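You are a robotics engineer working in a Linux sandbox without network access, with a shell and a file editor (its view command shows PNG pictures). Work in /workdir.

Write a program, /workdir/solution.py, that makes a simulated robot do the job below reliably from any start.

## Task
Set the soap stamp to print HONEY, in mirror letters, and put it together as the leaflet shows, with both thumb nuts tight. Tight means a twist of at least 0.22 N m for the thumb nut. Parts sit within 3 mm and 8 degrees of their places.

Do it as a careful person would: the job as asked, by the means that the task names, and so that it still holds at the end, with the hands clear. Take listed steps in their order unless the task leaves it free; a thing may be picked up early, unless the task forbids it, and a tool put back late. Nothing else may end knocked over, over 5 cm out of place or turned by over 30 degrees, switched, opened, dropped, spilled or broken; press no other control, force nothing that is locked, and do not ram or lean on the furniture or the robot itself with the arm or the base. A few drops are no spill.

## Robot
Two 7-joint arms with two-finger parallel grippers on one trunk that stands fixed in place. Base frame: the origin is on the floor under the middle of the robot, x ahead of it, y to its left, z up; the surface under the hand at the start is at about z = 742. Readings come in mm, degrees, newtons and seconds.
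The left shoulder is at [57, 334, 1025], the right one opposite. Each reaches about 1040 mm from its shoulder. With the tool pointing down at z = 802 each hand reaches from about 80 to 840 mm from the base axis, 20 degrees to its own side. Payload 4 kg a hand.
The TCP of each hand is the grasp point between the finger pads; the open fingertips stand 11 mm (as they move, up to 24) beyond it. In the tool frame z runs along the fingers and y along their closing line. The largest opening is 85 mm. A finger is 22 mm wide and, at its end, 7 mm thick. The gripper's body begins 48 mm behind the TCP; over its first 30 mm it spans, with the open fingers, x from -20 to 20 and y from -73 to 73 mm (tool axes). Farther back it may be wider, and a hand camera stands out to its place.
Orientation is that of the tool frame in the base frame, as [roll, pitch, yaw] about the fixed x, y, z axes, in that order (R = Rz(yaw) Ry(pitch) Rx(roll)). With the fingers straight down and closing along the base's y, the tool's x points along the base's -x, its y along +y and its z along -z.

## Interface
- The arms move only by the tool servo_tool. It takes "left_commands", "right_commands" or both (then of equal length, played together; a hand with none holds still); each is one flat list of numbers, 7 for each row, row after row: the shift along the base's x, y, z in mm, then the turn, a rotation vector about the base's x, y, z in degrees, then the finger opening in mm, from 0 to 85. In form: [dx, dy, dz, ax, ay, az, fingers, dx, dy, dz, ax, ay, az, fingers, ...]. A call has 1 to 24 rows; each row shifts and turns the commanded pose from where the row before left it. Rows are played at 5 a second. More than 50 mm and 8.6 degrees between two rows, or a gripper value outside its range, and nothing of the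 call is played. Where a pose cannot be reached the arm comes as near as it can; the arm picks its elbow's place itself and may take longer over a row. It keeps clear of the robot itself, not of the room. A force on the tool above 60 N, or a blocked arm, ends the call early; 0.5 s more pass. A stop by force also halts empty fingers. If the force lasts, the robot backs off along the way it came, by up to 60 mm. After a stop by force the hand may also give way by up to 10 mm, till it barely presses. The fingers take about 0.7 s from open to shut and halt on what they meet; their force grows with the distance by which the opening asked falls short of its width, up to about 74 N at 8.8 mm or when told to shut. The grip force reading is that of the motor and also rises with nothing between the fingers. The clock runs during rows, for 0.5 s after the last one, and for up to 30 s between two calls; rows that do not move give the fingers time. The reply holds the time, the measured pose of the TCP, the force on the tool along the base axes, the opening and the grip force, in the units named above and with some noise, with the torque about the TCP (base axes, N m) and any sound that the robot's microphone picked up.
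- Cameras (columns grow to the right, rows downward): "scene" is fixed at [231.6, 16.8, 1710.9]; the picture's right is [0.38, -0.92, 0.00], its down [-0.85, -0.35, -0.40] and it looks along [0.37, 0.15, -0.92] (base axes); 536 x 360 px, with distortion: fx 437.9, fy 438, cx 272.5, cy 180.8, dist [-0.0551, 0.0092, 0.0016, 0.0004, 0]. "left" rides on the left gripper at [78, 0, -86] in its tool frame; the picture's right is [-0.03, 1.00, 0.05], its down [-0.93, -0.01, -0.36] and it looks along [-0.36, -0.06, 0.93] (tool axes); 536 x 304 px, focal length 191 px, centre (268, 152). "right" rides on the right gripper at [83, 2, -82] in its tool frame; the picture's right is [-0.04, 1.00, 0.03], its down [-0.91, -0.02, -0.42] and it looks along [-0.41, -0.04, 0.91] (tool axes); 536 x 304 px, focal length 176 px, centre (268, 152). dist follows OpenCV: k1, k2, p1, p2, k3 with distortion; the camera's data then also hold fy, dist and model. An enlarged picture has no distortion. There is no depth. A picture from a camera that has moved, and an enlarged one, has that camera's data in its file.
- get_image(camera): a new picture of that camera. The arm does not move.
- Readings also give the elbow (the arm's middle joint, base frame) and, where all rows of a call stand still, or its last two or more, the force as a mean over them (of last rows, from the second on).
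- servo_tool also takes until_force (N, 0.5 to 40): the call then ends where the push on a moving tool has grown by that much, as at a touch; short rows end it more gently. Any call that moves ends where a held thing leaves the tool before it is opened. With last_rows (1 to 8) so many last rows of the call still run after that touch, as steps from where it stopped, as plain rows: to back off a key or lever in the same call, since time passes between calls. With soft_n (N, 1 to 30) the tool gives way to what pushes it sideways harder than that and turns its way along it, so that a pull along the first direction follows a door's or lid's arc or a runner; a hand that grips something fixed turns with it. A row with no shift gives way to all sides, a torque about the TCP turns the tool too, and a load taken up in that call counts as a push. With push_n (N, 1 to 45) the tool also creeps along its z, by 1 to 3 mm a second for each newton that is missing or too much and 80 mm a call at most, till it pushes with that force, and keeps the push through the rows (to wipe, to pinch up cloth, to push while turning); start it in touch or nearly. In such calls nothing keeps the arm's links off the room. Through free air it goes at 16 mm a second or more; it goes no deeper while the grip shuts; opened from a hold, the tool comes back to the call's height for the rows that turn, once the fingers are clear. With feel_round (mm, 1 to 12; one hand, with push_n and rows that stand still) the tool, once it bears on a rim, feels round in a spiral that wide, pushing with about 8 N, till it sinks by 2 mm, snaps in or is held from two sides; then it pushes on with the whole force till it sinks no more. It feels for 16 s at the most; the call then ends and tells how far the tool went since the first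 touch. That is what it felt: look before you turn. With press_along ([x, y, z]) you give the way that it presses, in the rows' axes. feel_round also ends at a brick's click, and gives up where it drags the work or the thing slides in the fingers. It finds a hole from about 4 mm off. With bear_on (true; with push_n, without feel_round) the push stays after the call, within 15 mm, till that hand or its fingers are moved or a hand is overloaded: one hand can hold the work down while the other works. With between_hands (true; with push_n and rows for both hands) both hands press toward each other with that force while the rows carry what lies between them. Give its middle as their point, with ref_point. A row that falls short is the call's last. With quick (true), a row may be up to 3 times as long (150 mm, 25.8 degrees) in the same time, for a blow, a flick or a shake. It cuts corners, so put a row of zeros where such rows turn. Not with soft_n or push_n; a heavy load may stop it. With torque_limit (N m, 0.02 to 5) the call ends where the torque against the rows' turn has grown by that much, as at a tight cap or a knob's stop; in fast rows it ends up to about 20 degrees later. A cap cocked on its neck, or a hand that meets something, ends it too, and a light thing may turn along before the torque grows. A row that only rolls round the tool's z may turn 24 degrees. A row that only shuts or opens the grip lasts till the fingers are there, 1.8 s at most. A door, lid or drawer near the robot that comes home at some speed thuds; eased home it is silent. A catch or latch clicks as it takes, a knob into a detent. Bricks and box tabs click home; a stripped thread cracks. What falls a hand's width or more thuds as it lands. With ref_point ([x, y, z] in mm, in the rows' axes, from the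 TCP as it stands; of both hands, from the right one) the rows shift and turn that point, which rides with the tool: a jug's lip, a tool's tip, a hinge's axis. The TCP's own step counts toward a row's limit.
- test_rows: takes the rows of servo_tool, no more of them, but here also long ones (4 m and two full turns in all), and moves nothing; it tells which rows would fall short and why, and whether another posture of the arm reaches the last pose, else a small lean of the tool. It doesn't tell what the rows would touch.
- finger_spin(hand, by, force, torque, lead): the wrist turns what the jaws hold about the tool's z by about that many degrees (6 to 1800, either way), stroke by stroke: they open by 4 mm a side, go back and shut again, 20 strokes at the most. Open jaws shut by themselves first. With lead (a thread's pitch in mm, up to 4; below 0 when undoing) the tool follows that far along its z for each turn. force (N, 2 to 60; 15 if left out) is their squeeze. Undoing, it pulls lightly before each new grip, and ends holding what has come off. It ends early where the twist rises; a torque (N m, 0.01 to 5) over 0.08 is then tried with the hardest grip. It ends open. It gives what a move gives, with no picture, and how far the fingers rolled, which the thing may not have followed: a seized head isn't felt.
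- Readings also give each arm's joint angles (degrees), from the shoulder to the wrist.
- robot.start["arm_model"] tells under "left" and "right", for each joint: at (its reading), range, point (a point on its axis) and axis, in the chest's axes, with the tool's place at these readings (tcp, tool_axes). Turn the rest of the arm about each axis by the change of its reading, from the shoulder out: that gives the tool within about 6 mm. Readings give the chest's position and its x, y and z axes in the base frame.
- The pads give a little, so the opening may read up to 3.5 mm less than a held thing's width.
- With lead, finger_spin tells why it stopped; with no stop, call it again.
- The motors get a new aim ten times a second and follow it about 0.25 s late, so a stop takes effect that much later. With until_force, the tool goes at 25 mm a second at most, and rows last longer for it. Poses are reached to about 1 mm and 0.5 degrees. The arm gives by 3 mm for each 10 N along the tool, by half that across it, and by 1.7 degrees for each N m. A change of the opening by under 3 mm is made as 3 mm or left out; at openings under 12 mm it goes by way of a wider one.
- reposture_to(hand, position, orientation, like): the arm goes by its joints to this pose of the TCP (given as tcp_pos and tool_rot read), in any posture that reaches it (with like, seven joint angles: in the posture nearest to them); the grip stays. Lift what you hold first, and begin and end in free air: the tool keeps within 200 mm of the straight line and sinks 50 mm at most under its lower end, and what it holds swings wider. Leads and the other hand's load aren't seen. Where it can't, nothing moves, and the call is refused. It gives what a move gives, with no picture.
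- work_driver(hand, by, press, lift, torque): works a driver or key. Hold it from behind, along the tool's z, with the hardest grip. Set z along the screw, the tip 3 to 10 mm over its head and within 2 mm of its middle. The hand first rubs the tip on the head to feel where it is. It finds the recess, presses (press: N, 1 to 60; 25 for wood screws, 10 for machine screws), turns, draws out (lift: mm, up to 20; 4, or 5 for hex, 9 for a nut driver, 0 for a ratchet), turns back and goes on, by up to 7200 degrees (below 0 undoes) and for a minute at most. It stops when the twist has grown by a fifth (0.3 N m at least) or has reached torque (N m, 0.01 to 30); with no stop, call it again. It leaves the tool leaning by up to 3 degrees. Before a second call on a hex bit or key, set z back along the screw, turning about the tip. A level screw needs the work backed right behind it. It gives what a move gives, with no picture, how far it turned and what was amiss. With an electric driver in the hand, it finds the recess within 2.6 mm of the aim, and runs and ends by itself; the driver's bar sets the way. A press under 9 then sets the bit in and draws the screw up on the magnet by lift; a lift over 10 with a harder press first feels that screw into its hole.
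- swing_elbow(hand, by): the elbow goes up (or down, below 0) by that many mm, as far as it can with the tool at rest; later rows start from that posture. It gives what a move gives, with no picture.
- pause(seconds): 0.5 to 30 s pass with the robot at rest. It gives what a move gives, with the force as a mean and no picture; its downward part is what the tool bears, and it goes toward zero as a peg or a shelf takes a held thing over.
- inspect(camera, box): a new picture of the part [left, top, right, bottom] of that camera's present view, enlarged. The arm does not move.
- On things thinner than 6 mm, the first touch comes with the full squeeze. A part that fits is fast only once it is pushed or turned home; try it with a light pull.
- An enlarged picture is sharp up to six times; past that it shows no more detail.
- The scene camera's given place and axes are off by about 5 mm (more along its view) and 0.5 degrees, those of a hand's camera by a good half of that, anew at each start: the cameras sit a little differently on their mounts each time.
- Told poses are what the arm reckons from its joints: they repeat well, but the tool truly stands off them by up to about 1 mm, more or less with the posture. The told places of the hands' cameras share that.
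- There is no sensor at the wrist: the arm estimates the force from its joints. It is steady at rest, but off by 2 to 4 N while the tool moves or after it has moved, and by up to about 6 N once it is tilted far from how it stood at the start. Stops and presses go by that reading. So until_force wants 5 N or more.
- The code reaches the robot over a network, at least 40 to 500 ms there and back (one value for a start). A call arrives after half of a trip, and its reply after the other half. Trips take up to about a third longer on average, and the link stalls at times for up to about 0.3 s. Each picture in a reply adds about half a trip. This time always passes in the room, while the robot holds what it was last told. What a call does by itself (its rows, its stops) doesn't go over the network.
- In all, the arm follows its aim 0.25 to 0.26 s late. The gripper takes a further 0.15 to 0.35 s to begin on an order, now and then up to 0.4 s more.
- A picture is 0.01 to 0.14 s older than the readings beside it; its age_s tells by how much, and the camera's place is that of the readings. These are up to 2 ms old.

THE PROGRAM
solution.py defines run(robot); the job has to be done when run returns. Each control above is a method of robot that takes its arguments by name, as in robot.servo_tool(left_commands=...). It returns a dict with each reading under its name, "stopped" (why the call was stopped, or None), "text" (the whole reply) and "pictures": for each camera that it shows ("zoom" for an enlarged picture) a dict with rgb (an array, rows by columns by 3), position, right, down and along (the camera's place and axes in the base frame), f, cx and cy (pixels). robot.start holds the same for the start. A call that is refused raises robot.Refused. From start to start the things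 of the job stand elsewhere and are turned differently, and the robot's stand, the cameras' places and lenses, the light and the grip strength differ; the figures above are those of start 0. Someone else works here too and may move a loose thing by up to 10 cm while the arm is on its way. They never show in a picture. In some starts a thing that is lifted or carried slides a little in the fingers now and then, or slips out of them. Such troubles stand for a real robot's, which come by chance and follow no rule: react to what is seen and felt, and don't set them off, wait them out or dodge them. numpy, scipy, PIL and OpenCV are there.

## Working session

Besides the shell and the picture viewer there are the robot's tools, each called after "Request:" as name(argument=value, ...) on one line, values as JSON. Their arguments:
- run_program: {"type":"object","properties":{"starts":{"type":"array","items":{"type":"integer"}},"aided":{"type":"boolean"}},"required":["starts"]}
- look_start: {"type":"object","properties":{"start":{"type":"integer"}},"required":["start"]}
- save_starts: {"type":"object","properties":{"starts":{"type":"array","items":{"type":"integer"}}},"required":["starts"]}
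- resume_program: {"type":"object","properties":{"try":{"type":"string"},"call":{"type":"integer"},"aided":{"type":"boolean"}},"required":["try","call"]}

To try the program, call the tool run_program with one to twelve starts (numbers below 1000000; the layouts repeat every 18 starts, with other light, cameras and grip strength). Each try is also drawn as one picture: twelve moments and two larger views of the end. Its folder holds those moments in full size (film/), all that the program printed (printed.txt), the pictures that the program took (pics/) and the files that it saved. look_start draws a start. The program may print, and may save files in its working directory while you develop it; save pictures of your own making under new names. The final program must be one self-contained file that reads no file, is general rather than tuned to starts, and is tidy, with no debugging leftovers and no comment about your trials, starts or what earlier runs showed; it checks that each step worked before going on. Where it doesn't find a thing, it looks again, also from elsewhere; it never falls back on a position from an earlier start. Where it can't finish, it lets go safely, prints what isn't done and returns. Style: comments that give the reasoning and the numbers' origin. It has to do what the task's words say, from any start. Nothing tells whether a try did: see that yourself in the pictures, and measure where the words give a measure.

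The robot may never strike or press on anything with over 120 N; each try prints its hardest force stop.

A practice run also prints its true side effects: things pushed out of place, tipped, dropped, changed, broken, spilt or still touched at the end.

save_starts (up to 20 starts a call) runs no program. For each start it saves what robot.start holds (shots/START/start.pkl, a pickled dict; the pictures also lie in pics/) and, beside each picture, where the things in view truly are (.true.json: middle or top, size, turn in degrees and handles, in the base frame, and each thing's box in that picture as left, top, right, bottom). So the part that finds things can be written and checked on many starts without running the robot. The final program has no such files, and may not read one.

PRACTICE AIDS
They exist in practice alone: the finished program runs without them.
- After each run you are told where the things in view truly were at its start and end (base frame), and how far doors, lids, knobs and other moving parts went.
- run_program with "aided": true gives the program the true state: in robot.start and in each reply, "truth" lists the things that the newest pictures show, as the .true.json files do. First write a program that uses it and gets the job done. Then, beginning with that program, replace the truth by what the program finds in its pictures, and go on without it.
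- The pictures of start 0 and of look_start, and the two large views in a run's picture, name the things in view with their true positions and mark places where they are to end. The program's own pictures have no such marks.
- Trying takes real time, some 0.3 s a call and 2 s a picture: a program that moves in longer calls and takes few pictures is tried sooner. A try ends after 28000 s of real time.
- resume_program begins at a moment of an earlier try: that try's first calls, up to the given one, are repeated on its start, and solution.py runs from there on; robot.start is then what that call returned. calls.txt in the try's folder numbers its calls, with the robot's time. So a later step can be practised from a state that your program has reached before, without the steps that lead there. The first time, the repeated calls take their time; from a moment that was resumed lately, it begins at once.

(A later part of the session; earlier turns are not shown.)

```bash
cd /workdir && ls && wc -l src/*.py dev/hooks.py && cat src/80_job.py
```

```text
dev
mk.sh
pics
runs
shots
solution.py
src
start0
tools
   84 src/10_geometry.py
  163 src/20_shapes.py
  280 src/30_vision.py
  179 src/40_finding.py
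  196 src/50_arm.py
  130 src/60_planning.py
  142 src/70_bench.py
  250 src/80_job.py
   65 dev/hooks.py
 1489 total
# ---------------------------------------------------------------------------
# The job
# ---------------------------------------------------------------------------

# Places in the base's frame, in the leaflet's order. Mirrored, the word runs from right to left.
# entry: the height at which the part's foot meets its pocket or stud. A nut first rests on the stud's chamfer.
Seat = collections.namedtuple("Seat", "shape letter x z yaw entry")
SEATS = ([Seat(BLOCK, letter, (i - 2) * POCKET_PITCH, 12.3, 0, BASE_TOP) for i, letter in enumerate("HONEY"[::-1])]
         + [Seat(SPACER, None, x, BASE_TOP, 0, STUD_TOP) for x in (-STUD_X, STUD_X)]
         + [Seat(CLAMP, None, 0, 33, 0, STUD_TOP)]
         + [Seat(GUIDE, None, x, 39, 180 * (x < 0), STUD_TOP) for x in (-STUD_X, STUD_X)]
         + [Seat(NUT, None, x, 58, 0, STUD_TOP) for x in (-STUD_X, STUD_X)])
NUT_HOME, THREAD_PITCH = 51, 1.25  # the nut's foot on the guide; the studs are M8
TWIST = 0.32  # N m: the 0.22 asked for and a margin, yet too little to turn the base on the table
SQUEEZE = 7  # mm under a part's width, which is about 60 N
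LEEWAY = 2.5  # mm; the task allows 3
SEEN = 0.25  # from close by, a part's likeness is 0.4 or more, and that of an empty place under 0.2
MAX_DRAG = 44  # the base has to end within 50 mm of where it stood
ROUNDS = 14  # transfers and fresh looks that one seat may take


class Job(Bench):
    def seated(self, seat):
        part = Thing(seat.shape, self.base.at(pose([seat.x, 0, seat.z], Z * seat.yaw)), self.base.size)
        part.letter = seat.letter
        return part

    def sits(self, part, seat):
        """Whether the part is in the seat; a nut may be anywhere on its thread."""
        misses = np.array([step_between(goal.T, part.T) for goal in alike(self.seated(seat))])
        if seat.shape is NUT:
            misses[:, 2], misses[:, 5] = np.maximum(misses[:, 2], 0), 0
        return ((norm(misses[:, :3], axis=1) < LEEWAY) & (norm(misses[:, 3:], axis=1) < 8)).any()

    def lift_of(self, part):
        return self.table + CARRY - part.bottom()

    def examine(self, arm, part, poses):
        """Looks at a loose part from the tool poses, and corrects where it is taken to be."""
        others, views = self.things(part), []
        for T in poses:
            arm.move(T)
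            views.append(arm.look(part.corners(), 10))
            guess = search([part], views, others, 1, grid(around(5, 1), around(5, 1), [0]))
            seen = best_fit(guess, views, others, reaches=(1, 0.7, 0.5, 0.4), rise=0)
            if likeness(seen, views[-1:], others, 1.2)[0] < SEEN:
                raise Setback(f"the {named(part)} is not where it should be")
        if part.shape is BLOCK and not part.letter:
            seen = read_letter(seen, views, others)
        part.T, part.letter, part.score = seen.T, seen.letter, seen.score

    def pick(self, arm, part, grasp):
        lift, letter = self.lift_of(part), part.letter
        self.hover(arm, part.T @ grasp.T, lift)
        arm.grip(grasp.width + 40)  # out of the camera's way
        self.examine(arm, part, [raised(part.T @ grasp.T, height) for height in (lift, min(lift, 45))])
        if part.letter != letter:
            return False
        arm.grip(grasp.width + PLAY)
        if arm.lower(part.T @ grasp.T, 8) > 2:
            raise Setback(f"the fingers met something on their way to the {named(part)}")
        arm.grip(grasp.width - SQUEEZE)
        if abs(arm.width - grasp.width) > 2:
            arm.grip(max(arm.width, grasp.width) + PLAY)
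            raise Setback(f"the fingers did not close squarely on the {named(part)}")
        self.loose.remove(part)
        arm.hold(part, grasp, self.things())
        arm.move(raised(arm.T, 12), 3)
        arm.move(raised(arm.T, lift - 12))
        return True

    def let_go(self, arm, level):
        """Opens the fingers, draws the hand up and sees that the part stays where it is, its origin at that level."""
        part, arm.held = levelled(arm.load()), None
        part.T[2, 3] = level
        self.loose.append(part)
        arm.grip(arm.width + PLAY)
        poses = [raised(arm.T, height) for height in (35, max(60, self.lift_of(part)))]
        arm.move(poses[0], 6)
        arm.grip(arm.width + 30)
        self.examine(arm, part, poses)

    def put_down(self, arm, target):
        self.hover(arm, target.T @ inv(arm.held.T), self.lift_of(target))
        arm.look_past_load(target.corners())
        arm.settle(raised(target.T @ inv(arm.held.T), 40))
        if arm.lower(raised(target.T @ inv(arm.held.T), -3), 6) > 8:
            raise Setback(f"something lies where the {named(target)} was to be put down")
        self.let_go(arm, target.T[2, 3])

    def insert(self, arm, target, seat):
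        """Sets the held part into its seat. One that will not go in is put aside, to be taken afresh."""
        def tool(height):
            return raised(self.base.T @ local @ inv(arm.held.T), height)

        local, entry = inv(self.base.T) @ target.T, (seat.entry - seat.z) * self.base.size
        lift = self.lift_of(target)
        views = [self.sight_base(arm, tool(0), lift)]
        arm.move(tool(lift))
        for push in (15, 30):
            arm.move(tool(entry + 10))
            views.append(arm.look_past_load(carry(self.base.placing(), BASE_DETAILS.corners)))
            self.refit_base(views)
            arm.settle(tool(entry + 4))
            if arm.lower(tool(-4), 12) > 4 + LEEWAY:
                arm.play([np.zeros(6)] * 3, push_n=push, feel_round=3, press_along=[0, 0, -1])
            if arm.T[2, 3] < tool(LEEWAY)[2, 3]:
                return self.let_go(arm, target.T[2, 3])
            arm.move(raised(arm.T, tool(entry + 10)[2, 3] - arm.T[2, 3]), 3)
            views = []
        arm.move(tool(lift))
        self.put_aside(arm)

    def sight_base(self, arm, T, lift):
        """Brings the load over the base and makes sure that this is still there. A wide load is first held aside."""
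        aside = unit(T[:3, 1] * (1 - Z)) * 60 * (arm.held.shape.radius > 30)
        self.hover(arm, pose(aside * np.sign(aside @ (arm.shoulder - T[:3, 3]))) @ T, lift)
        view = arm.look_past_load(self.base.corners())
        if likeness(self.base, [view], self.things(self.base), 2)[0] < 0.1:
            raise Setback("the stamp base is not where it was")
        return view

    def put_aside(self, arm):
        part = arm.load()
        spot = self.free_spot(part)
        self.put_down(arm, part.moved(pose(spot - np.r_[part.middle()[:2], part.bottom()]) @ part.T))

    def over_stud(self, x, height):
        """The arm that can best hold its tool upright at that height of the stud, the tool's pose, and its room to spare."""
        options = []
        for arm, yaw in itertools.product(self.arms, range(0, 360, 30)):
            T = self.base.at(fingers_down([x, 0, height], yaw))
            joints, spare = arm.posture(raised(T, 75), T)
            options.append((spare - abs(joints[6]) / 100 - norm(T[:3, 3] - arm.T[:3, 3]) / 200, arm, T))
        return max(options, key=lambda option: option[0])

    def draw_base_nearer(self):
        """A nut is turned with the tool upright. If a stud is too far out for that, the base is drawn in by the other."""
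        (spare, _, far), (_, arm, near) = sorted((self.over_stud(x, STUD_TOP) for x in (-STUD_X, STUD_X)),
                                                 key=lambda option: option[0])
        pull = unit(near[:3, 3] - far[:3, 3])
        way = 0
        rim = carry(self.base.placing(), BASE.skin[:, 0])
        while (norm(self.base.T[:3, 3] + (way + 2) * pull - self.origin) <= MAX_DRAG
               and all(thing.gap(rim + (way + 2) * pull).min() > min(2, thing.gap(rim).min() - 1)
                       for thing in self.fixtures + self.loose)):
            way += 2
        if spare > 0 or way < 6:
            return
        self.hover(arm, near, 60)
        arm.grip(30)
        self.refit_base([arm.look(self.base.corners())])
        if arm.lower(near, 8) > 2:
            raise Setback("the fingers met something on their way to the stud")
        arm.grip(0)
        arm.move(pose(way * pull) @ arm.T, 2)
        self.base = self.base.moved(pose(pull * (pull @ step_between(near, arm.T)[:3])) @ self.base.T)
        arm.grip(60)
        arm.move(raised(arm.T, 70))
        views = [arm.look(self.base.corners(), 10)]
        guesses = [nudged(self.base, np.r_[0, 0, 0, Z * turn, 0]) for turn in around(6, 1)]
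        self.base = search(guesses, views, self.things(self.base), 1.5, grid(around(8, 1), around(8, 1), [0]))[0]
        self.refit_base(views)

    def tighten(self, nut, seat):
        """Runs the nut down its thread until the wrist feels the twist asked for, and sees that it is down."""
        _, arm, T = self.over_stud(seat.x, NUT_HOME + 9)  # the fingertips stay just over the guide's lip
        width = HOLDS[NUT][0].width * nut.size
        home = self.seated(seat._replace(z=NUT_HOME))
        T, to_go = raised(T, fingertip(width)), nut.T[2, 3] - home.T[2, 3]
        self.hover(arm, T, 50)
        arm.grip(width + PLAY)
        arm.lower(raised(T, to_go), 8)
        for _ in range(6):
            arm.settle(raised(T, max(0, to_go)))
            reply = arm.call("finger_spin", hand=arm.name, by=720, force=20, torque=TWIST, lead=THREAD_PITCH)
            to_go -= 2 * THREAD_PITCH * nut.size
            if reply["stopped"]:
                break
        arm.move(raised(arm.T, 40))
        arm.grip(70)
        views = [arm.look(home.corners(), 15)]
        guesses = [home.moved(home.T @ turned(Z * turn)) for turn in range(0, 30, 5)]
        nut.T = search(guesses, views, self.things(nut), 1, grid([0], [0], np.arange(-3, 10, 0.5)))[0].T
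        _say("NUT", nut.T[2, 3] - home.T[2, 3], likeness(nut, views, self.things(nut), 1))
        if "torque asked for" not in (reply["stopped"] or "") or nut.T[2, 3] > home.T[2, 3] + LEEWAY:
            raise Setback("the thumb nut is not tight")

    def advance(self, seat):
        """Takes one step toward filling the seat."""
        fitting = [part for part in self.loose if part.shape is seat.shape and part.letter == seat.letter]
        unread = [part for part in self.loose if part.shape is seat.shape and not part.letter]
        for part in fitting:
            if self.sits(part, seat):
                if seat.shape is NUT:
                    self.tighten(part, seat)
                self.loose.remove(part)
                self.mounted.append(part.moved(inv(self.base.T) @ part.T))
                return
        if not fitting + unread:
            raise Setback(f"the {named(seat)} is nowhere to be seen")
        if len(self.mounted) == 5:
            self.draw_base_nearer()
        part = max(fitting or unread, key=lambda t: t.score)
        spot = self.free_spot(part)
        goals = alike(self.seated(seat)) if fitting else set_aside(part, spot, [Z])
        transfer = plan_transfer(self.arms, part, goals, self.things(part), spot, seat.shape is NUT)
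        part.T = transfer.part.T
        if self.pick(transfer.arm, part, transfer.grasp):
            if fitting and transfer.final:
                self.insert(transfer.arm, transfer.target, seat)
            else:
                self.put_down(transfer.arm, transfer.target)

    def back_off(self):
        """Draws the hands straight up and puts down what they hold."""
        for arm in self.arms:
            rise = self.lift_of(arm.load()) if arm.held else self.table + CARRY + 30 - arm.T[2, 3]
            arm.move(raised(arm.T, max(0, rise)), 5)
            if arm.held:
                self.put_aside(arm)

    def assemble(self):
        """Works through the seats in their order; after any setback the table is looked over from other places."""
        shifts = itertools.cycle([(0, 0), (-30, -50), (20, 0), (-40, 20), (10, -70)])
        rounds, informed = collections.Counter(), False
        while len(self.mounted) < len(SEATS) and rounds[len(self.mounted)] < ROUNDS:
            rounds[len(self.mounted)] += 1 if informed else 3
            try:
                if not informed:
                    self.back_off()
                    self.survey(next(shifts))
                self.advance(SEATS[len(self.mounted)])
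                informed = True
            except Setback as setback:
                print(f"Looking again: {setback}.")
                informed = False


def run(robot):
    job = Job(robot)
    job.assemble()
    try:
        job.back_off()
        for arm in job.arms:
            job.park(arm)
    except Setback as setback:
        print(f"The hands are not clear: {setback}.")
    missing = [named(seat) for seat in SEATS[len(job.mounted):]]
    print(f"Not done: {', '.join(missing)}." if missing else "The stamp is set to HONEY and both nuts are tight.")
```

```bash
cd /workdir && cat src/50_arm.py src/70_bench.py
```

```text
# ---------------------------------------------------------------------------
# One arm, with its gripper and camera
# ---------------------------------------------------------------------------

PICTURE = np.array([536, 304])


class Setback(Exception):
    """Something is not as expected; the table has to be looked over again."""


class Arm:
    LIMITS = np.array([165, 120, 165, 140, 165, 113, 163])  # the joints' ranges, less some room for corrections
    SWIVELS = (15, -10, 40)  # how far the elbow may lean outward, best first

    def __init__(self, robot, name):
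        self.robot, self.name = robot, name
        self.side = 1 if name == "left" else -1
        model = robot.start["arm_model"][name]
        joint = np.array(model["point"])
        self.shoulder = np.r_[joint[0, :2], joint[1, 2]] + robot.start["chest position"]
        self.links = norm(np.diff([*joint[1::2], model["tcp"]], axis=0), axis=1)
        self.note(robot.start)
        picture = robot.start["pictures"][name]
        self.focal = picture["f"]
        self.mount = inv(self.T) @ frame(picture["position"], picture["right"], picture["along"])
        self.palette = (0.3, 0.1, -0.4)  # light wood and blue, until they are measured
        self.wall = 560 if name == "left" else np.inf  # the table's left end is against a wall; measured later
        self.opening = 85
        self.held = None  # the part in the fingers, posed in the tool's frame
        self.as_taken = None  # that part before it was lifted, and a view of it then

    def note(self, reply):
        self.T = pose(reply[self.name + "_tcp_pos"])
        self.T[:3, :3] = Rotation.from_euler("xyz", reply[self.name + "_tool_rot"], degrees=True).as_matrix()
        self.width = reply[self.name + "_gripper_width"]
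        self.joints = np.array(reply[self.name + "_joint angles"])
        self.force = np.array(reply[self.name + "_wrist_force"])
        return reply

    def call(self, control, **arguments):
        try:
            reply = self.note(getattr(self.robot, control)(**arguments))
        except self.robot.Refused as refusal:
            raise Setback(f"the {self.name} arm refuses a move: {refusal}") from refusal
        if self.held and self.width < self.opening + 2:
            lost, self.held = self.held, None
            raise Setback(f"the {named(lost)} has slipped out of the fingers")
        return reply

    def forward(self, joints):
        """The tool's pose for these joint angles. The right arm is the left one's mirror image."""
        T = mirror = np.diag([1, self.side, 1, 1])
        for axis, turn, link in zip((-Z, Y, Z, Y, Z, Y, Z), joints, (0, 0, *self.links[:2], 0, 0, self.links[2])):
            T = T @ turned(axis * turn) @ pose(Z * link)
        return pose(self.shoulder) @ T @ turned(Z * 180) @ mirror

    def solve(self, poses, swivel):
        """Joint angles for an array of tool poses, and how many degrees they keep from the nearest limit."""
        def axes(z):
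            return np.stack([np.cross(hinge, unit(z)), hinge, unit(z)], -1)

        def euler(R):
            return [np.arctan2(R[..., 1, 2], R[..., 0, 2]), np.arccos(np.clip(R[..., 2, 2], -1, 1)),
                    np.arctan2(R[..., 2, 1], -R[..., 2, 0])]

        upper, fore, hand = self.links
        mirror = np.diag([1, self.side, 1])
        tool = mirror @ poses[..., :3, :3] @ mirror * [-1, -1, 1]
        wrist = (poses[..., :3, 3] - self.shoulder) @ mirror - hand * tool[..., 2]
        span = norm(wrist, axis=-1, keepdims=True)
        along = (span ** 2 + upper ** 2 - fore ** 2) / (2 * span)
        outward = unit(np.cross(Z, wrist))
        lean = np.cross(unit(wrist), outward) * np.cos(np.radians(swivel)) + outward * np.sin(np.radians(swivel))
        elbow = unit(wrist) * along + lean * np.sqrt(np.maximum(upper ** 2 - along ** 2, 1))
        hinge = unit(np.cross(elbow, wrist))
        bend = np.arccos((unit(elbow) * unit(wrist - elbow)).sum(-1))
        angles = [*euler(axes(elbow)), bend, *euler(axes(wrist - elbow).swapaxes(-1, -2) @ tool)]
        joints = np.degrees(np.stack(angles, -1)) * [-1, 1, 1, 1, 1, 1, 1]
        # The elbow is to stay a little bent, and the wrist clear of the trunk, the shoulder's axis and the wall.
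        outermost = np.maximum(np.maximum(elbow, wrist)[..., 1] + self.shoulder[1] + 60, poses[..., 1, 3] + 105)
        spare = [(self.LIMITS - abs(joints)).min(-1), joints[..., 3] - 14, (wrist[..., 0] - 240) / 3,
                 (norm(wrist[..., :2], axis=-1) - 360) / 3, (self.wall - outermost) / 3]
        return joints, np.min(spare, axis=0)

    def posture(self, poses, onward):
        """The best joint angles for poses from which the tool is to go straight onward, and their room to spare."""
        options = [(*self.solve(poses, swivel), self.solve(onward, swivel)[1]) for swivel in self.SWIVELS]
        joints = np.array([option[0] for option in options])
        spare = np.array([np.minimum(np.minimum(*option[1:]), 15) for option in options])
        return np.choose(spare.argmax(0)[..., None], joints), spare.max(0)

    def expect(self, T, reply):
        if reply["stopped"] or norm(step_between(self.T, T)) > 8:
            raise Setback(f"the {self.name} hand did not get to where it was sent")

    def swing(self, T, joints):
        turn = Rotation.from_matrix(T[:3, :3]).as_euler("xyz", degrees=True)
        self.expect(T, self.call("reposture_to", hand=self.name, position=T[:3, 3].tolist(),
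                                 orientation=turn.tolist(), like=joints.tolist()))

    def play(self, steps, **options):
        rows = [float(value) for step in steps for value in (*step, self.opening)]
        return self.call("servo_tool", **{self.name + "_commands": rows}, **options)

    def steps_to(self, T, pace):
        step = step_between(self.T, T)
        count = int(np.clip(np.ceil(max(norm(step[:3]) / pace, norm(step[3:]) / 5)), 1, 24))
        return [step / count] * count

    def move(self, T, pace=12):
        """Goes straight to T, by up to pace mm a row."""
        if norm(step_between(self.T, T)) > 2:
            self.expect(T, self.play(self.steps_to(T, pace)))

    def settle(self, T):
        """Goes to T as exactly as can be. Very short moves come out twice as long as asked."""
        self.move(T, 6)
        for _ in range(4):
            if norm(step_between(self.T, T)[:2]) > 0.35:
                self.play([step_between(self.T, T) / 2])

    def lower(self, T, force):
        """Goes down to T in stages that set the course right, and stops at a touch. Returns how far it fell short."""
        for height, pace in ((20, 3), (6, 2.5), (0, 1.5)):
            if self.T[2, 3] > T[2, 3] + 1.3 * height:
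                if self.play(self.steps_to(raised(T, height), pace), until_force=force)["stopped"]:
                    break
        return self.T[2, 3] - T[2, 3]

    def grip(self, opening):
        self.opening = float(np.clip(opening, 0, 85))
        self.play([np.zeros(6)] * 2)

    def hold(self, part, grasp, others):
        """Notes how the part sits between the shut fingers: these have squared it, and a picture tells the rest."""
        held = part.moved(pose(carry(inv(self.T), (part.T @ grasp.T)[:3, 3]) * (1 - Y)) @ inv(grasp.T))
        view = self.look(part.corners(), 5)
        x = adjust(lambda x: [(view, view.camera(), part.moved(view.tool @ nudged(held, x).T))],
                   np.array([1, 0.2, 0, 0, 1, 0, 0]), (1, 0.7, 0.5, 0.4), others)
        self.held = nudged(held, x)
        self.as_taken = self.held, view

    def load(self):
        return self.held.moved(self.T @ self.held.T)

    def look_past_load(self, points):
        """A view of the points that also shows whether the load has slid."""
        view = self.look(np.r_[self.load().corners(), points], 5)
        self.held = follow_slide(*self.as_taken, view)
        view.hand.append(self.load())
        return view

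    def rest(self):
        self.call("pause", seconds=0.5)

    def picture(self, corner, columns, rows):
        """A view pieced together from tiles that are enlarged four times."""
        tile = PICTURE // 4
        tiles = [[self.robot.inspect(camera=self.name, box=(corner + tile * [[i, j], [i + 1, j + 1]]).ravel().tolist())
                  ["pictures"]["zoom"] for i in range(columns)] for j in range(rows)]
        first = tiles[0][0]
        return View(self, join_tiles([[t["rgb"] for t in row] for row in tiles]), first["f"], (first["cx"], first["cy"]))

    def look(self, points, margin=0):
        """A view that takes in the points and so many mm round them."""
        self.rest()
        rays = carry(inv(self.T @ self.mount), points)
        scale = self.focal / np.maximum(rays[:, 2:], 10)
        low = np.clip(((rays[:, :2] - margin) * scale).min(0) + PICTURE / 2, 0, PICTURE)
        high = np.clip(((rays[:, :2] + margin) * scale).max(0) + PICTURE / 2, 0, PICTURE)
        count = np.maximum(1, np.ceil((high - low) / (PICTURE // 4))).astype(int)
        size = count * PICTURE // 4
        return self.picture(np.clip((low + high - size) / 2, 0, PICTURE - size).astype(int), *count)

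    def find_own_camera(self):
        """Corrects the camera's told place, which is some mm off, by the finger pads; returns the views taken."""
        views = []
        for opening in (85, 50, 20):
            self.grip(opening)
            views.append(self.look(np.vstack([pad.corners() for pad in fingers(PAD, self.T, opening)])))
            views[-1].hand = []
        self.grip(85)
        shifts = grid(around(8, 1), around(8, 1), around(14, 2))
        edges = sum(view.evidence(pad, [], shifts @ camera[:3, :3].T, 0.7)[0, 0]
                    for view, camera, pad in pad_sights(views, np.zeros(6)))
        self.mount = self.mount @ pose(-shifts[edges.argmax()])
        x = adjust(lambda x: pad_sights(views, x), np.array([1, 1, 2, 0.2, 0.2, 0.2]), (1, 0.7, 0.5, 0.3))
        self.mount = self.mount @ pose(x[:3], x[3:])
        return views


def pad_sights(views, x):
    return [(v, v.camera() @ pose(x[:3], x[3:]), pad) for v in views for pad in fingers(PAD, v.tool, v.opening)]


# ---------------------------------------------------------------------------
# What is known of the table, and moving safely over it
# ---------------------------------------------------------------------------

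# Where each hand looks from (x, y, lean toward the wall); together they show every spot from three sides or more.
STATIONS = {"left": [(500, 370, 20), (700, 350, 20), (710, 220, 0), (690, 30, 0), (500, 80, 0), (520, 280, 0)],
            "right": [(500, -420, 0), (700, -360, 0), (700, -160, 0), (650, 30, 0), (500, -20, 0), (520, -220, 0)]}
STOCK = {GUIDE: 2, NUT: 2, SPACER: 2, BLOCK: 7}  # the easiest to recognise come first


class Bench:
    def __init__(self, robot):
        self.arms = [Arm(robot, "left"), Arm(robot, "right")]
        self.table = 742  # as the task tells it, good to 1 cm; measured under the base before anything is touched
        self.base, self.origin = None, None  # the stamp's base, and where it first stood
        self.wood = None
        self.fixtures, self.loose = [], []
        self.mounted = []  # the parts in their seats, posed in the base's frame

    def stamp(self):
        return [self.base] + [part.moved(self.base.T @ part.T) for part in self.mounted] if self.base else []

    def things(self, but=None):
        return [thing for thing in self.stamp() + self.fixtures + self.loose if thing is not but]

    def way_is_clear(self, arm, joints):
        """Whether the hand and its load keep off everything while the joints go evenly to these angles."""
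        things = self.things()
        for between in np.linspace(arm.joints, joints, 25)[1:-1]:
            T = arm.forward(between)
            load = carry(T @ arm.held.placing(), arm.held.shape.skin[:, 0]) if arm.held else T[None, :3, 3]
            room = [clearance(T, [arm.opening], things, self.table), *(thing.gap(load).min() for thing in things)]
            if min(room) < 10:
                return False
        return True

    def hover(self, arm, T, height):
        """Takes the tool to that height over T, with the other arm out of the way."""
        for other in self.arms:
            if other is not arm:
                self.park(other)
        self.fly(arm, raised(T, height), height)

    def fly(self, arm, T, descent=0):
        joints = arm.posture(T, raised(T, -descent))[0]
        if not self.way_is_clear(arm, joints):
            middle = (arm.joints + joints) / 2
            drawn_in = np.r_[middle[0], 15, middle[2], 95, 0, 70, middle[6]]  # the tool upright, high and near
            arm.swing(arm.forward(drawn_in), drawn_in)
        arm.swing(T, joints)

    def park(self, arm):
        T = fingers_down([460, arm.side * min(500, arm.wall - 170), self.table + 270], arm.side * -120)
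        if norm(step_between(arm.T, T)) > 20:
            self.fly(arm, T)

    def photograph(self, arm, shift):
        views = []
        for x, y, lean in STATIONS[arm.name]:
            far = x > 600  # there the tool leans forward, to spare the arm's reach
            T = fingers_down([x + 20 * far + shift[0], y + shift[1], self.table + 230], arm.side * -90)
            self.fly(arm, stepped(T, [0, 0, 0, lean, -15 * far, 0]))
            arm.rest()
            views.append(arm.picture(np.array([67, 0]), 3, 3))
        self.park(arm)
        return views

    def survey(self, shift=(0, 0)):
        """Looks over the whole table with both hands' cameras and finds everything anew."""
        for arm in self.arms:
            self.park(arm)
            arm.grip(85)
        pad_views = [] if self.base else [arm.find_own_camera() for arm in self.arms]
        views = []
        for arm in self.arms:
            own = self.photograph(arm, shift)
            arm.palette = measure_palette(own, self.table)
            views += own
        self.take_stock(views, pad_views)

    def take_stock(self, views, pad_views):
        charts, self.wood = draw_charts(views, self.table + 16)

        def find(shape, sizes, levels=(0,)):
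            return find_large(shape, charts, views, self.things(), sizes, self.table + np.array(levels))

        self.arms[0].wall = min(CHART_Y[rows.any(0)].max() for rows in np.array_split(self.wood[90:270], 4))
        last_seen, self.fixtures, self.loose = self.loose, [], []
        if not self.base:
            self.calibrate(find(BASE, 1 + around(0.08, 0.04), around(12, 6)), views, pad_views)
        else:
            if likeness(self.base, nearest_views(views, self.base.middle(), 6), self.stamp()[1:], 2)[0] < 0.25:
                self.base = facing(find_large(BASE, charts, views, [], [self.base.size], [self.table]), self.base.T[:3, 1])
            self.refit_base(views)
        size = self.base.size
        self.fixtures.append(find(LEAFLET, 1 + around(0.125, 0.025)))
        if not any(part.shape is CLAMP for part in self.mounted):
            self.loose.append(find(CLAMP, [size], np.array([0, 8, 20]) * size))
        self.fixtures.append(find(TYPE_BOARD, [size]))
        self.fixtures.append(facing(find(FITTINGS_BOARD, 0.95 + around(0.12, 0.03)), X, 90))
        for shape, count in STOCK.items():
            count -= sum(part.shape is shape for part in self.mounted)
            if count:
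                self.loose += find_small(shape, count, charts, views, self.things(), size, self.table, last_seen)
        self.loose = [read_letter(t, views, self.things(t)) if t.shape is BLOCK else t for t in self.loose]

    def calibrate(self, base, views, pad_views):
        """Finds the base's pose and size together with the cameras' mounts, so that all views of it agree."""
        def sights(x):
            result = []
            for arm, own, change in zip(self.arms, pad_views, x[7:].reshape(2, 6)):
                result += pad_sights(own, change)
                result += [(v, v.camera() @ pose(change[:3], change[3:]), nudged(Thing(shape, base.T, base.size), x))
                           for v in views if v.arm is arm for shape in (BASE, BASE_DETAILS)]
            return result

        x = adjust(sights, np.array([3, 3, 3, 0, 0, 2, 0.02] + [2, 2, 2, 0.4, 0.4, 0.4] * 2), (1.5, 1, 0.7, 0.5))
        for arm, change in zip(self.arms, x[7:].reshape(2, 6)):
            arm.mount = arm.mount @ pose(change[:3], change[3:])
        details = fit(nudged(Thing(BASE_DETAILS, base.T, base.size), x), views, reaches=(0.7, 0.5, 0.5), size=0.01)
        self.base = facing(Thing(BASE, details.T, details.size), X)  # so that the word reads from the robot's side
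        self.origin, self.table = self.base.T[:3, 3], self.base.T[2, 3]

    def refit_base(self, views):
        """Follows small shifts of the base. The height is left free in the fit, as the arm's own is off by up to 1 mm."""
        def sights(x):
            details = Thing(BASE_DETAILS, nudged(self.base, x).T, self.base.size)
            return [(view, view.camera(), details) for view in views]

        x = adjust(sights, np.array([0.4, 0.4, 0.4, 0, 0, 0.3, 0]), (2, 1.5, 1, 0.7, 0.5, 0.4), self.things(self.base))
        self.base = nudged(self.base, x * [1, 1, 0, 0, 0, 1, 0])

    def free_spot(self, part):
        """Bare table with room for a leaning hand round it, where both arms reach well."""
        cells = grid(CHART_X, CHART_Y)
        room = 2 * ndimage.distance_transform_edt(np.pad(self.wood, 1))[1:-1, 1:-1].ravel()
        for thing in self.loose + [self.base]:
            if thing is not part:
                room = np.minimum(room, norm(cells - thing.middle()[:2], axis=1) - thing.shape.radius)
        return np.r_[cells[np.argmax(np.minimum(room, 65) - 0.1 * norm(cells - [450, 0], axis=1))], self.table]
```

```bash
cd /workdir && cat src/10_geometry.py src/20_shapes.py src/60_planning.py
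```

```text
import collections
import copy
import functools
import itertools

import cv2
import numpy as np
from numpy.linalg import inv, norm
from scipy import ndimage, stats
from scipy.spatial import ConvexHull, distance
from scipy.spatial.transform import Rotation

# ---------------------------------------------------------------------------
# Poses (4 x 4 matrices; mm and degrees)
# ---------------------------------------------------------------------------

X, Y, Z = np.eye(3)


def pose(shift=(0, 0, 0), turn=(0, 0, 0)):
    """Pose from a position and a rotation vector."""
    T = np.eye(4)
    T[:3, :3] = cv2.Rodrigues(np.radians(np.array(turn, float)))[0]
    T[:3, 3] = shift
    return T


def turned(turn):
    return pose(turn=turn)


def frame(origin, x, z):
    """Pose with the given z axis, and its x axis as near to x as can be."""
    T = pose(origin)
    y = unit(np.cross(z, x))
    T[:3, :3] = np.c_[np.cross(y, unit(z)), y, unit(z)]
    return T


def unit(v):
    return v / (norm(v, axis=-1, keepdims=True) + 1e-12)


def carry(T, points):
    return np.asarray(points, float) @ T[:3, :3].T + T[:3, 3]


def step_between(a, b):
    """Shift and turn (base axes) that lead from pose a to pose b."""
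    turn = Rotation.from_matrix(b[:3, :3] @ a[:3, :3].T).as_rotvec(degrees=True)
    return np.r_[b[:3, 3] - a[:3, 3], turn]


def stepped(T, step):
    """Pose T after a shift and a turn about its own origin (base axes)."""
    out = turned(step[3:6]) @ T
    out[:3, 3] = T[:3, 3] + step[:3]
    return out


def raised(T, height):
    """A pose, or an array of them, moved straight up."""
    T = T.copy()
    T[..., 2, 3] += height
    return T


def angle(a, b):
    return np.degrees(np.arccos(np.clip(unit(a) @ unit(b), -1, 1)))


def heading(v):
    return np.degrees(np.arctan2(v[1], v[0]))


def wrap(degrees):
    return (degrees + 180) % 360 - 180


def fingers_down(position, yaw):
    """Tool pose; at yaw 0 the hand's camera is on the robot's side."""
    return pose(position, Z * yaw) @ turned(Y * 180)


# ---------------------------------------------------------------------------
# Shapes. All measures were taken from enlarged pictures, for a base 200 mm
# long; the kit's actual size is one common factor, found anew on the base.
# ---------------------------------------------------------------------------

BLACK, BRASS, RED, BLUE, GREY = range(5)


def ring(x, radius, z, corners=24):
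    a = np.arange(corners) * 2 * np.pi / corners
    return np.c_[x + radius * np.cos(a), radius * np.sin(a), np.full(corners, z)]


def oblong(x, half_x, half_y, z):
    return np.array([[-1, -1, 0], [1, -1, 0], [1, 1, 0], [-1, 1, 0]]) * [half_x, half_y, 0] + [x, 0, z]


def box(xs, ys, zs, chamfer=0):
    """Corners of a box; a single number n stands for the span from -n to n."""
    corners = np.array(list(itertools.product(*[(-s, s) if np.isscalar(s) else s for s in (xs, ys, zs)])))
    inward = np.sign(corners.mean(0) - corners) * chamfer
    return np.unique(np.vstack([corners + inward * (1 - axis) for axis in (X, Y, Z)]), axis=0)


def drum(x, radius, bottom, top, chamfer=0, corners=24):
    levels = {(radius - chamfer, bottom), (radius, bottom + chamfer), (radius, top - chamfer), (radius - chamfer, top)}
    return np.vstack([ring(x, r, z, corners) for r, z in sorted(levels)])


def dotted(a, b, spacing):
    count = max(1, round(norm(b - a) / spacing))
    return a + np.outer((np.arange(count) + 0.5) / count, b - a)


class Shape:
    """Convex solids (colour, corners) and marks (polygons, such as the rims of holes).

    edges: rows of point, direction and the normals of the two faces that meet there.
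    skin: rows of point and normal, evenly spread over the solids; colours goes with it.
    """

    def __init__(self, solids, marks=(), spacing=1.5):
        self.corners = np.vstack([corners for _, corners in solids])
        self.middle = (self.corners.min(0) + self.corners.max(0)) / 2
        self.radius = norm(self.corners - self.middle, axis=1).max()
        self.planes, edges, skin = [], [], {}
        for colour, corners in solids:
            hull = ConvexHull(corners)
            normals = hull.equations[:, :3]
            self.planes.append(np.unique(hull.equations.round(5), axis=0))
            for i, triangle in enumerate([] if colour is None else corners[hull.simplices]):
                for k, j in enumerate(hull.neighbors[i]):
                    a, b = np.delete(triangle, k, axis=0)
                    if j > i and normals[i] @ normals[j] < 0.999:
                        edges += [(p, unit(b - a), normals[i], normals[j]) for p in dotted(a, b, spacing)]
                for end in dotted(*triangle[1:], spacing):
                    for p in dotted(triangle[0], end, spacing):
                        skin[tuple(p // (2 * spacing))] = (p, normals[i]), colour
        for mark in marks:
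            for a, b in zip(mark, np.roll(mark, 1, axis=0)):
                edges += [(p, unit(b - a), Z, -Z) for p in dotted(a, b, spacing)]
        self.edges = np.array(edges)
        self.skin, self.colours = map(np.array, zip(*skin.values()))


STUD_X, STUD_TOP, POCKET_PITCH, BASE_TOP = 74, 60, 15, 20
STUD_TIPS = [ring(x, 3, STUD_TOP) for x in (-STUD_X, STUD_X)]
STUDS = [(GREY, np.r_[drum(tip[:, 0].mean(), 3.9, BASE_TOP - 2, STUD_TOP - 2), tip]) for tip in STUD_TIPS]
POCKETS = [oblong(i * POCKET_PITCH, 6.25 - c, 8.25 - c, BASE_TOP - c) for i in range(-2, 3) for c in (0, 1)]
BASE = Shape([(GREY, box(100, 40, (0, BASE_TOP), 1))] + STUDS, POCKETS, 2)
BASE_DETAILS = Shape(STUDS, POCKETS + STUD_TIPS, 1.2)  # truer to fit than the outline, whose chamfer is hard to see
BLOCK = Shape([(BRASS, box(5, 7, (0, 9), 0.5)), (BRASS, box(7, 11, (8, 21), 0.8)),
               (BLACK, box(6.5, 8, (20, 33), 0.5)), (None, box(5.2, 6.9, (32, 35)))],
              [oblong(0, 6.5, 8, 21), oblong(0, 6.2, 7.7, 33)])
SPACER = Shape([(BLACK, drum(0, 10, 0, 13, 0.5))], [ring(0, 5, z) for z in (0, 13)])
CLAMP = Shape([(GREY, box(95, 25, (0, 6), 0.5))]
              + [(GREY, box((46 * i, 90 * i), (18.3 * j, 24.6 * j), (5, 11), 0.5)) for i in (-1, 1) for j in (-1, 1)],
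              [mark for z in (0, 6) for mark in (oblong(0, 38.9, 9.5, z), ring(-STUD_X, 5, z), ring(STUD_X, 5, z))], 2)
GUIDE = Shape([(RED, box((-36, 12), 18, (0, 11.5), 0.5)), (RED, box((-36, -30), 18, (0, 20), 0.5))],
              [ring(0, 5, z) for z in (0, 11.5)])
NUT = Shape([(BRASS, drum(0, 15, 5, 16, 0.5, corners=12)), (BRASS, drum(0, 9, 0, 6))],
            [ring(0, 4.3, z) for z in (0, 16)])
FITTINGS_BOARD = Shape([(BLUE, box(112, 117.5, (0, 8)))]
                       + [(BLUE, box((53 * i, 63 * i), (30, 90), (7, 20))) for i in (-1, 1)], spacing=4)
TYPE_BOARD = Shape([(BLUE, box(90, 85, (0, 8))), (BLUE, box(86, 77, (7, 16)))], spacing=4)
LEAFLET = Shape([(GREY, carry(pose(Z * 4, Y * -60), box((0, 308), 215, (-4, 0)))), (GREY, box((0, 205), 215, (0, 4)))],
                spacing=8)


class Thing:
    """A shape at a pose."""

    def __init__(self, shape, T, size=1.0):
        self.shape, self.T, self.size = shape, T, size
        self.letter, self.score = None, 0.0

    def moved(self, T):
        other = copy.copy(self)
        other.T = T
        return other

    def placing(self):
        return self.T * [self.size, self.size, self.size, 1]

    def at(self, local):
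        """The pose of a frame that is given in the shape's own measures."""
        return pose(carry(self.placing(), local[:3, 3]) - carry(self.T, local[:3, 3])) @ self.T @ local

    def corners(self):
        return carry(self.placing(), self.shape.corners)

    def middle(self):
        return carry(self.placing(), self.shape.middle)

    def bottom(self):
        return self.corners()[:, 2].min()

    def gap(self, points):
        """About how far each point lies outside the thing (below 0: inside)."""
        local = carry(inv(self.placing()), points)
        return np.min([(local @ p[:, :3].T + p[:, 3]).max(-1) for p in self.shape.planes], axis=0) * self.size

    def struck(self, points, eye):
        """Where the eye's line to each point first meets the thing: from 0 (at the point, or nowhere) to 1."""
        back = inv(self.placing())
        points, eye = carry(back, points), carry(back, eye)
        first = np.zeros(len(points))
        for p in self.shape.planes:
            closing = p[:, :3] @ (eye - points).T + 1e-9
            crossing = -(p[:, :3] @ points.T + p[:, 3:] + 0.05) / closing
            enters = np.where(closing < 0, crossing, 0).max(0, initial=0)
            leaves = np.where(closing > 0, crossing, 1).min(0, initial=1)
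            first = np.maximum(first, leaves * (enters < leaves))
        return first

    def hides(self, points, eye):
        return self.struck(points, eye) > 0


def pad_layer(inner, outer):
    """A slice of the finger pad: 21.8 x 37.4 mm, the tip's corners rounded by 4.7."""
    bow = [(6.21 + 4.7 * np.cos(a), 4.7 * np.sin(a) - 4.7) for a in np.linspace(0, np.pi / 2, 6)]
    return np.array([(side * x, y, z) for x, z in bow + [(10.91, -37.35)] for side in (-1, 1) for y in (inner, outer)])


# A finger's origin is at the tip of its gripping face; its y points outward.
PAD = Shape([(BLACK, pad_layer(-0.08, 1.49)), (GREY, pad_layer(0, 6.55))], spacing=1.2)
KNUCKLE = Shape([(BLACK, box(7.5, (6, 13.5), (-40, -6))), (BLACK, box(15, (2, 22), (-50, -36))),
                 (BLACK, box(20, (2, 33), (-62, -44)))], spacing=3)
PALM = Shape([(BLACK, box(20, 68, (-100, -48))), (BLACK, drum(0, 38, -170, -99, corners=12)),
              (BLACK, box((-55, -30), 16, (-118, -80))), (GREY, box((0, 78), 44, (-161, -137))),
              (BLACK, box((58, 102), 20, (-116, -77), 6)), (GREY, drum(0, 48, -350, -170, corners=12))], spacing=6)


def fingertip(opening):
    """How far the tips stand beyond the TCP: each finger swings on a link 57.5 mm long."""
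    return np.sqrt(57.49 ** 2 - (opening / 2 - 5.7) ** 2) - 33.4


def fingers(shape, T, opening):
    return [Thing(shape, T @ turned(Z * turn) @ pose([0, opening / 2, fingertip(opening)])) for turn in (0, 180)]


# ---------------------------------------------------------------------------
# Choosing the hand and the grip, and any stops on the table that are needed
# to stand a part up, to take it another way or to pass it to the other hand
# ---------------------------------------------------------------------------

PLAY = 8  # the fingers open this much wider than a part, to take it and to let it go
CARRY = 95  # a part is carried this high over the table, which clears the studs by 30 mm

# across: the closing line; spot: what the fingers aim at; depths: how far their tips go past it, best first;
# tilts: about the closing line; offsets: of the fingers along their width; cost: how poor a hold it is.
Hold = collections.namedtuple("Hold", "across width spot depths tilts offsets cost")
ANY_TILT, SLIGHT_TILT = range(-180, 180, 15), (0, -7, 7, -15, 15, -30, 30)
HOLDS = {
    # A finger is wider than a block: set 4.7 mm aside, it stays 2 mm clear of the next block in the row.
    BLOCK: [Hold(Y, 16, (0, 0, 27), (4.8, 3, 1), SLIGHT_TILT, (0, -4.7, 4.7), 0),
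            Hold(Y, 22, (0, 0, 16), (3, -1, -3), ANY_TILT, (0,), 0),
            Hold(X, 14, (0, 0, 16), (3, -1), ANY_TILT, (0,), 0.3),
            Hold(Z, 35, (0, 0, 17.5), (3, -1), range(-180, 180, 30), (0,), 2)],
    SPACER: [Hold(Y, 20, (0, 0, 6.5), (3.5, 1, -2.5), ANY_TILT, (0, -5, 5), 0)],
    CLAMP: [Hold(Y, 50, (0, 0, 3), (6, 1.5), SLIGHT_TILT, (0, -25, 25), 0)],
    GUIDE: [Hold(Y, 36, (-13, 0, 6), (3, 0, -1.5), ANY_TILT, (0,), 0),
            Hold(X, 48, (-12, 0, 6), (3, -1), ANY_TILT, (0,), 1),
            Hold(Z, 11, (-12, 0, 5.5), (3,), ANY_TILT, (0,), 1)],
    NUT: [Hold(Y - 0.268 * X, 29, (0, 0, 10.5), (2.5, 0), ANY_TILT, (0,), 0)],
}
Grasp = collections.namedtuple("Grasp", "T width cost")  # T: the tool's pose in the part's frame
Transfer = collections.namedtuple("Transfer", "arm part grasp target final")


@functools.cache
def hand_points(opening):
    """Points on the hand, in the tool's frame, and the room that each is to keep."""
    parts = [(pad, 0.4) for pad in fingers(PAD, pose(), opening)] + [(k, 1.5) for k in fingers(KNUCKLE, pose(), opening)]
    clouds = [(carry(part.T, np.r_[part.shape.skin[:, 0], part.shape.edges[::2, 0]]), room)
              for part, room in parts + [(Thing(PALM, pose()), 4)]]
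    return np.vstack([points for points, _ in clouds]), np.concatenate([np.full(len(p), room) for p, room in clouds])


def clearance(T, openings, things, table=-np.inf):
    """The room (up to 10 mm) that the hand at T has to spare from the things and the table."""
    least = 10
    for opening in openings:
        points, room = hand_points(round(opening, 1))
        points = carry(T, points)
        least = min(least, (points[:, 2] - room).min() - table - 0.8)
        for thing in things:
            corners = thing.corners()
            near = ((points > corners.min(0) - 14) & (points < corners.max(0) + 14)).all(1)
            if near.any():
                least = min(least, (thing.gap(points[near]) - room[near]).min())
    return least


@functools.cache
def grasps_of(shape, size):
    grasps = []
    for hold in HOLDS[shape]:
        down = -X if hold.across @ Z else -Z
        straight = frame(np.multiply(hold.spot, size), np.cross(hold.across, down), down)
        width = hold.width * size
        for tilt, flip, offset, depth in itertools.product(hold.tilts, (0, 180), hold.offsets, hold.depths):
            T = straight @ turned(Y * tilt) @ turned(Z * flip) @ pose([offset, 0, depth * size - fingertip(width)])
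            if clearance(T, [width + 2], [Thing(shape, pose(), size)]) > 0.3:
                cost = hold.cost + 0.2 * (hold.depths[0] - depth) + 0.03 * abs(offset)
                grasps.append(Grasp(T, width, cost))
    return grasps


def alike(thing):
    """The thing at all poses in which it is the same."""
    period = 360 if thing.letter in tuple("EYKL") else KINDS[thing.shape].period
    return [thing.moved(thing.T @ turned(Z * turn)) for turn in range(0, 360, period)]


def set_aside(part, spot, ups):
    """The part in all ways that it could be put down at the spot."""
    return [part.moved(resting(part.shape, part.size, up, yaw, spot).T) for up in ups for yaw in range(0, 360, 30)]


def plan_transfer(arms, part, goals, obstacles, spot, upright=False):
    """The first of the cheapest series of transfers that brings the part to one of the goals.

    spot is free table for stops on the way; upright demands a vertical tool at the goal.
    """
    grasps = grasps_of(part.shape, part.size)
    starts = alike(part)
    ups = {BLOCK: [Z, X, -X, Y, -Y], SPACER: [Z], CLAMP: [Z], GUIDE: [Z, Y, -Y, X], NUT: [Z, X + 0.268 * Y]}[part.shape]
    places = starts + goals + set_aside(part, spot, ups)
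    ends = len(starts) + len(goals)
    tools = np.array([place.T for place in places])[:, None] @ np.array([grasp.T for grasp in grasps])
    aloft = raised(tools, np.array([[spot[2] + CARRY - place.bottom()] for place in places]))
    tilt = np.degrees(np.arccos(np.clip(-tools[..., 2, 2], -1, 1)))
    allowed = (tilt < 62) & (abs(tools[..., 2, 1]) < 0.55)
    if upright:
        allowed[len(starts):ends] &= tilt[len(starts):ends] < 2

    # cost[place, arm, grasp]. Obstacles take long to check, so that is done only for what is about to be chosen.
    cost = np.full((len(places), len(arms), len(grasps)), np.inf)
    for a, arm in enumerate(arms):
        joints, spare = arm.posture(aloft[allowed], tools[allowed])
        far = norm(tools[allowed][:, :2, 3] - arm.shoulder[:2], axis=1)
        effort = (15 - spare) / 10 + ramp(far, 550, 800) + tilt[allowed] / 40 + abs(joints[:, 6]) / 400
        cost[:, a][allowed] = np.where(spare > 0, effort, np.inf)
    cost += [grasp.cost for grasp in grasps]
    checked = set()
    while True:
        still_to_go = np.full(len(places), np.inf)
        still_to_go[len(starts):ends] = 0
        for _ in range(4):
            onward = (cost + still_to_go[:, None, None])[len(starts):]
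            totals = cost + onward.min(0) + 6  # a transfer more weighs as much as several awkward grips
            still_to_go = np.minimum(still_to_go, totals.min((1, 2)))
        here, series = still_to_go[:len(starts)].argmin(), []
        if still_to_go[here] == np.inf:
            raise Setback(f"no hand can take the {named(part)} to its place")
        while still_to_go[here] > 0:
            a, g = np.unravel_index(totals[here].argmin(), cost.shape[1:])
            there = len(starts) + onward[:, a, g].argmin()
            series.append((here, there, a, g))
            here = there
        unchecked = {(place, g) for *pair, _, g in series for place in pair} - checked
        if not unchecked:
            here, there, a, g = series[0]
            return Transfer(arms[a], places[here], grasps[g], places[there], there < ends)
        for place, g in unchecked:
            room = clearance(tools[place, g], [grasps[g].width - 2, grasps[g].width + PLAY], obstacles, spot[2])
            cost[place, :, g] += ramp(room, 3, 0) if room > 0 else np.inf
        checked |= unchecked
```

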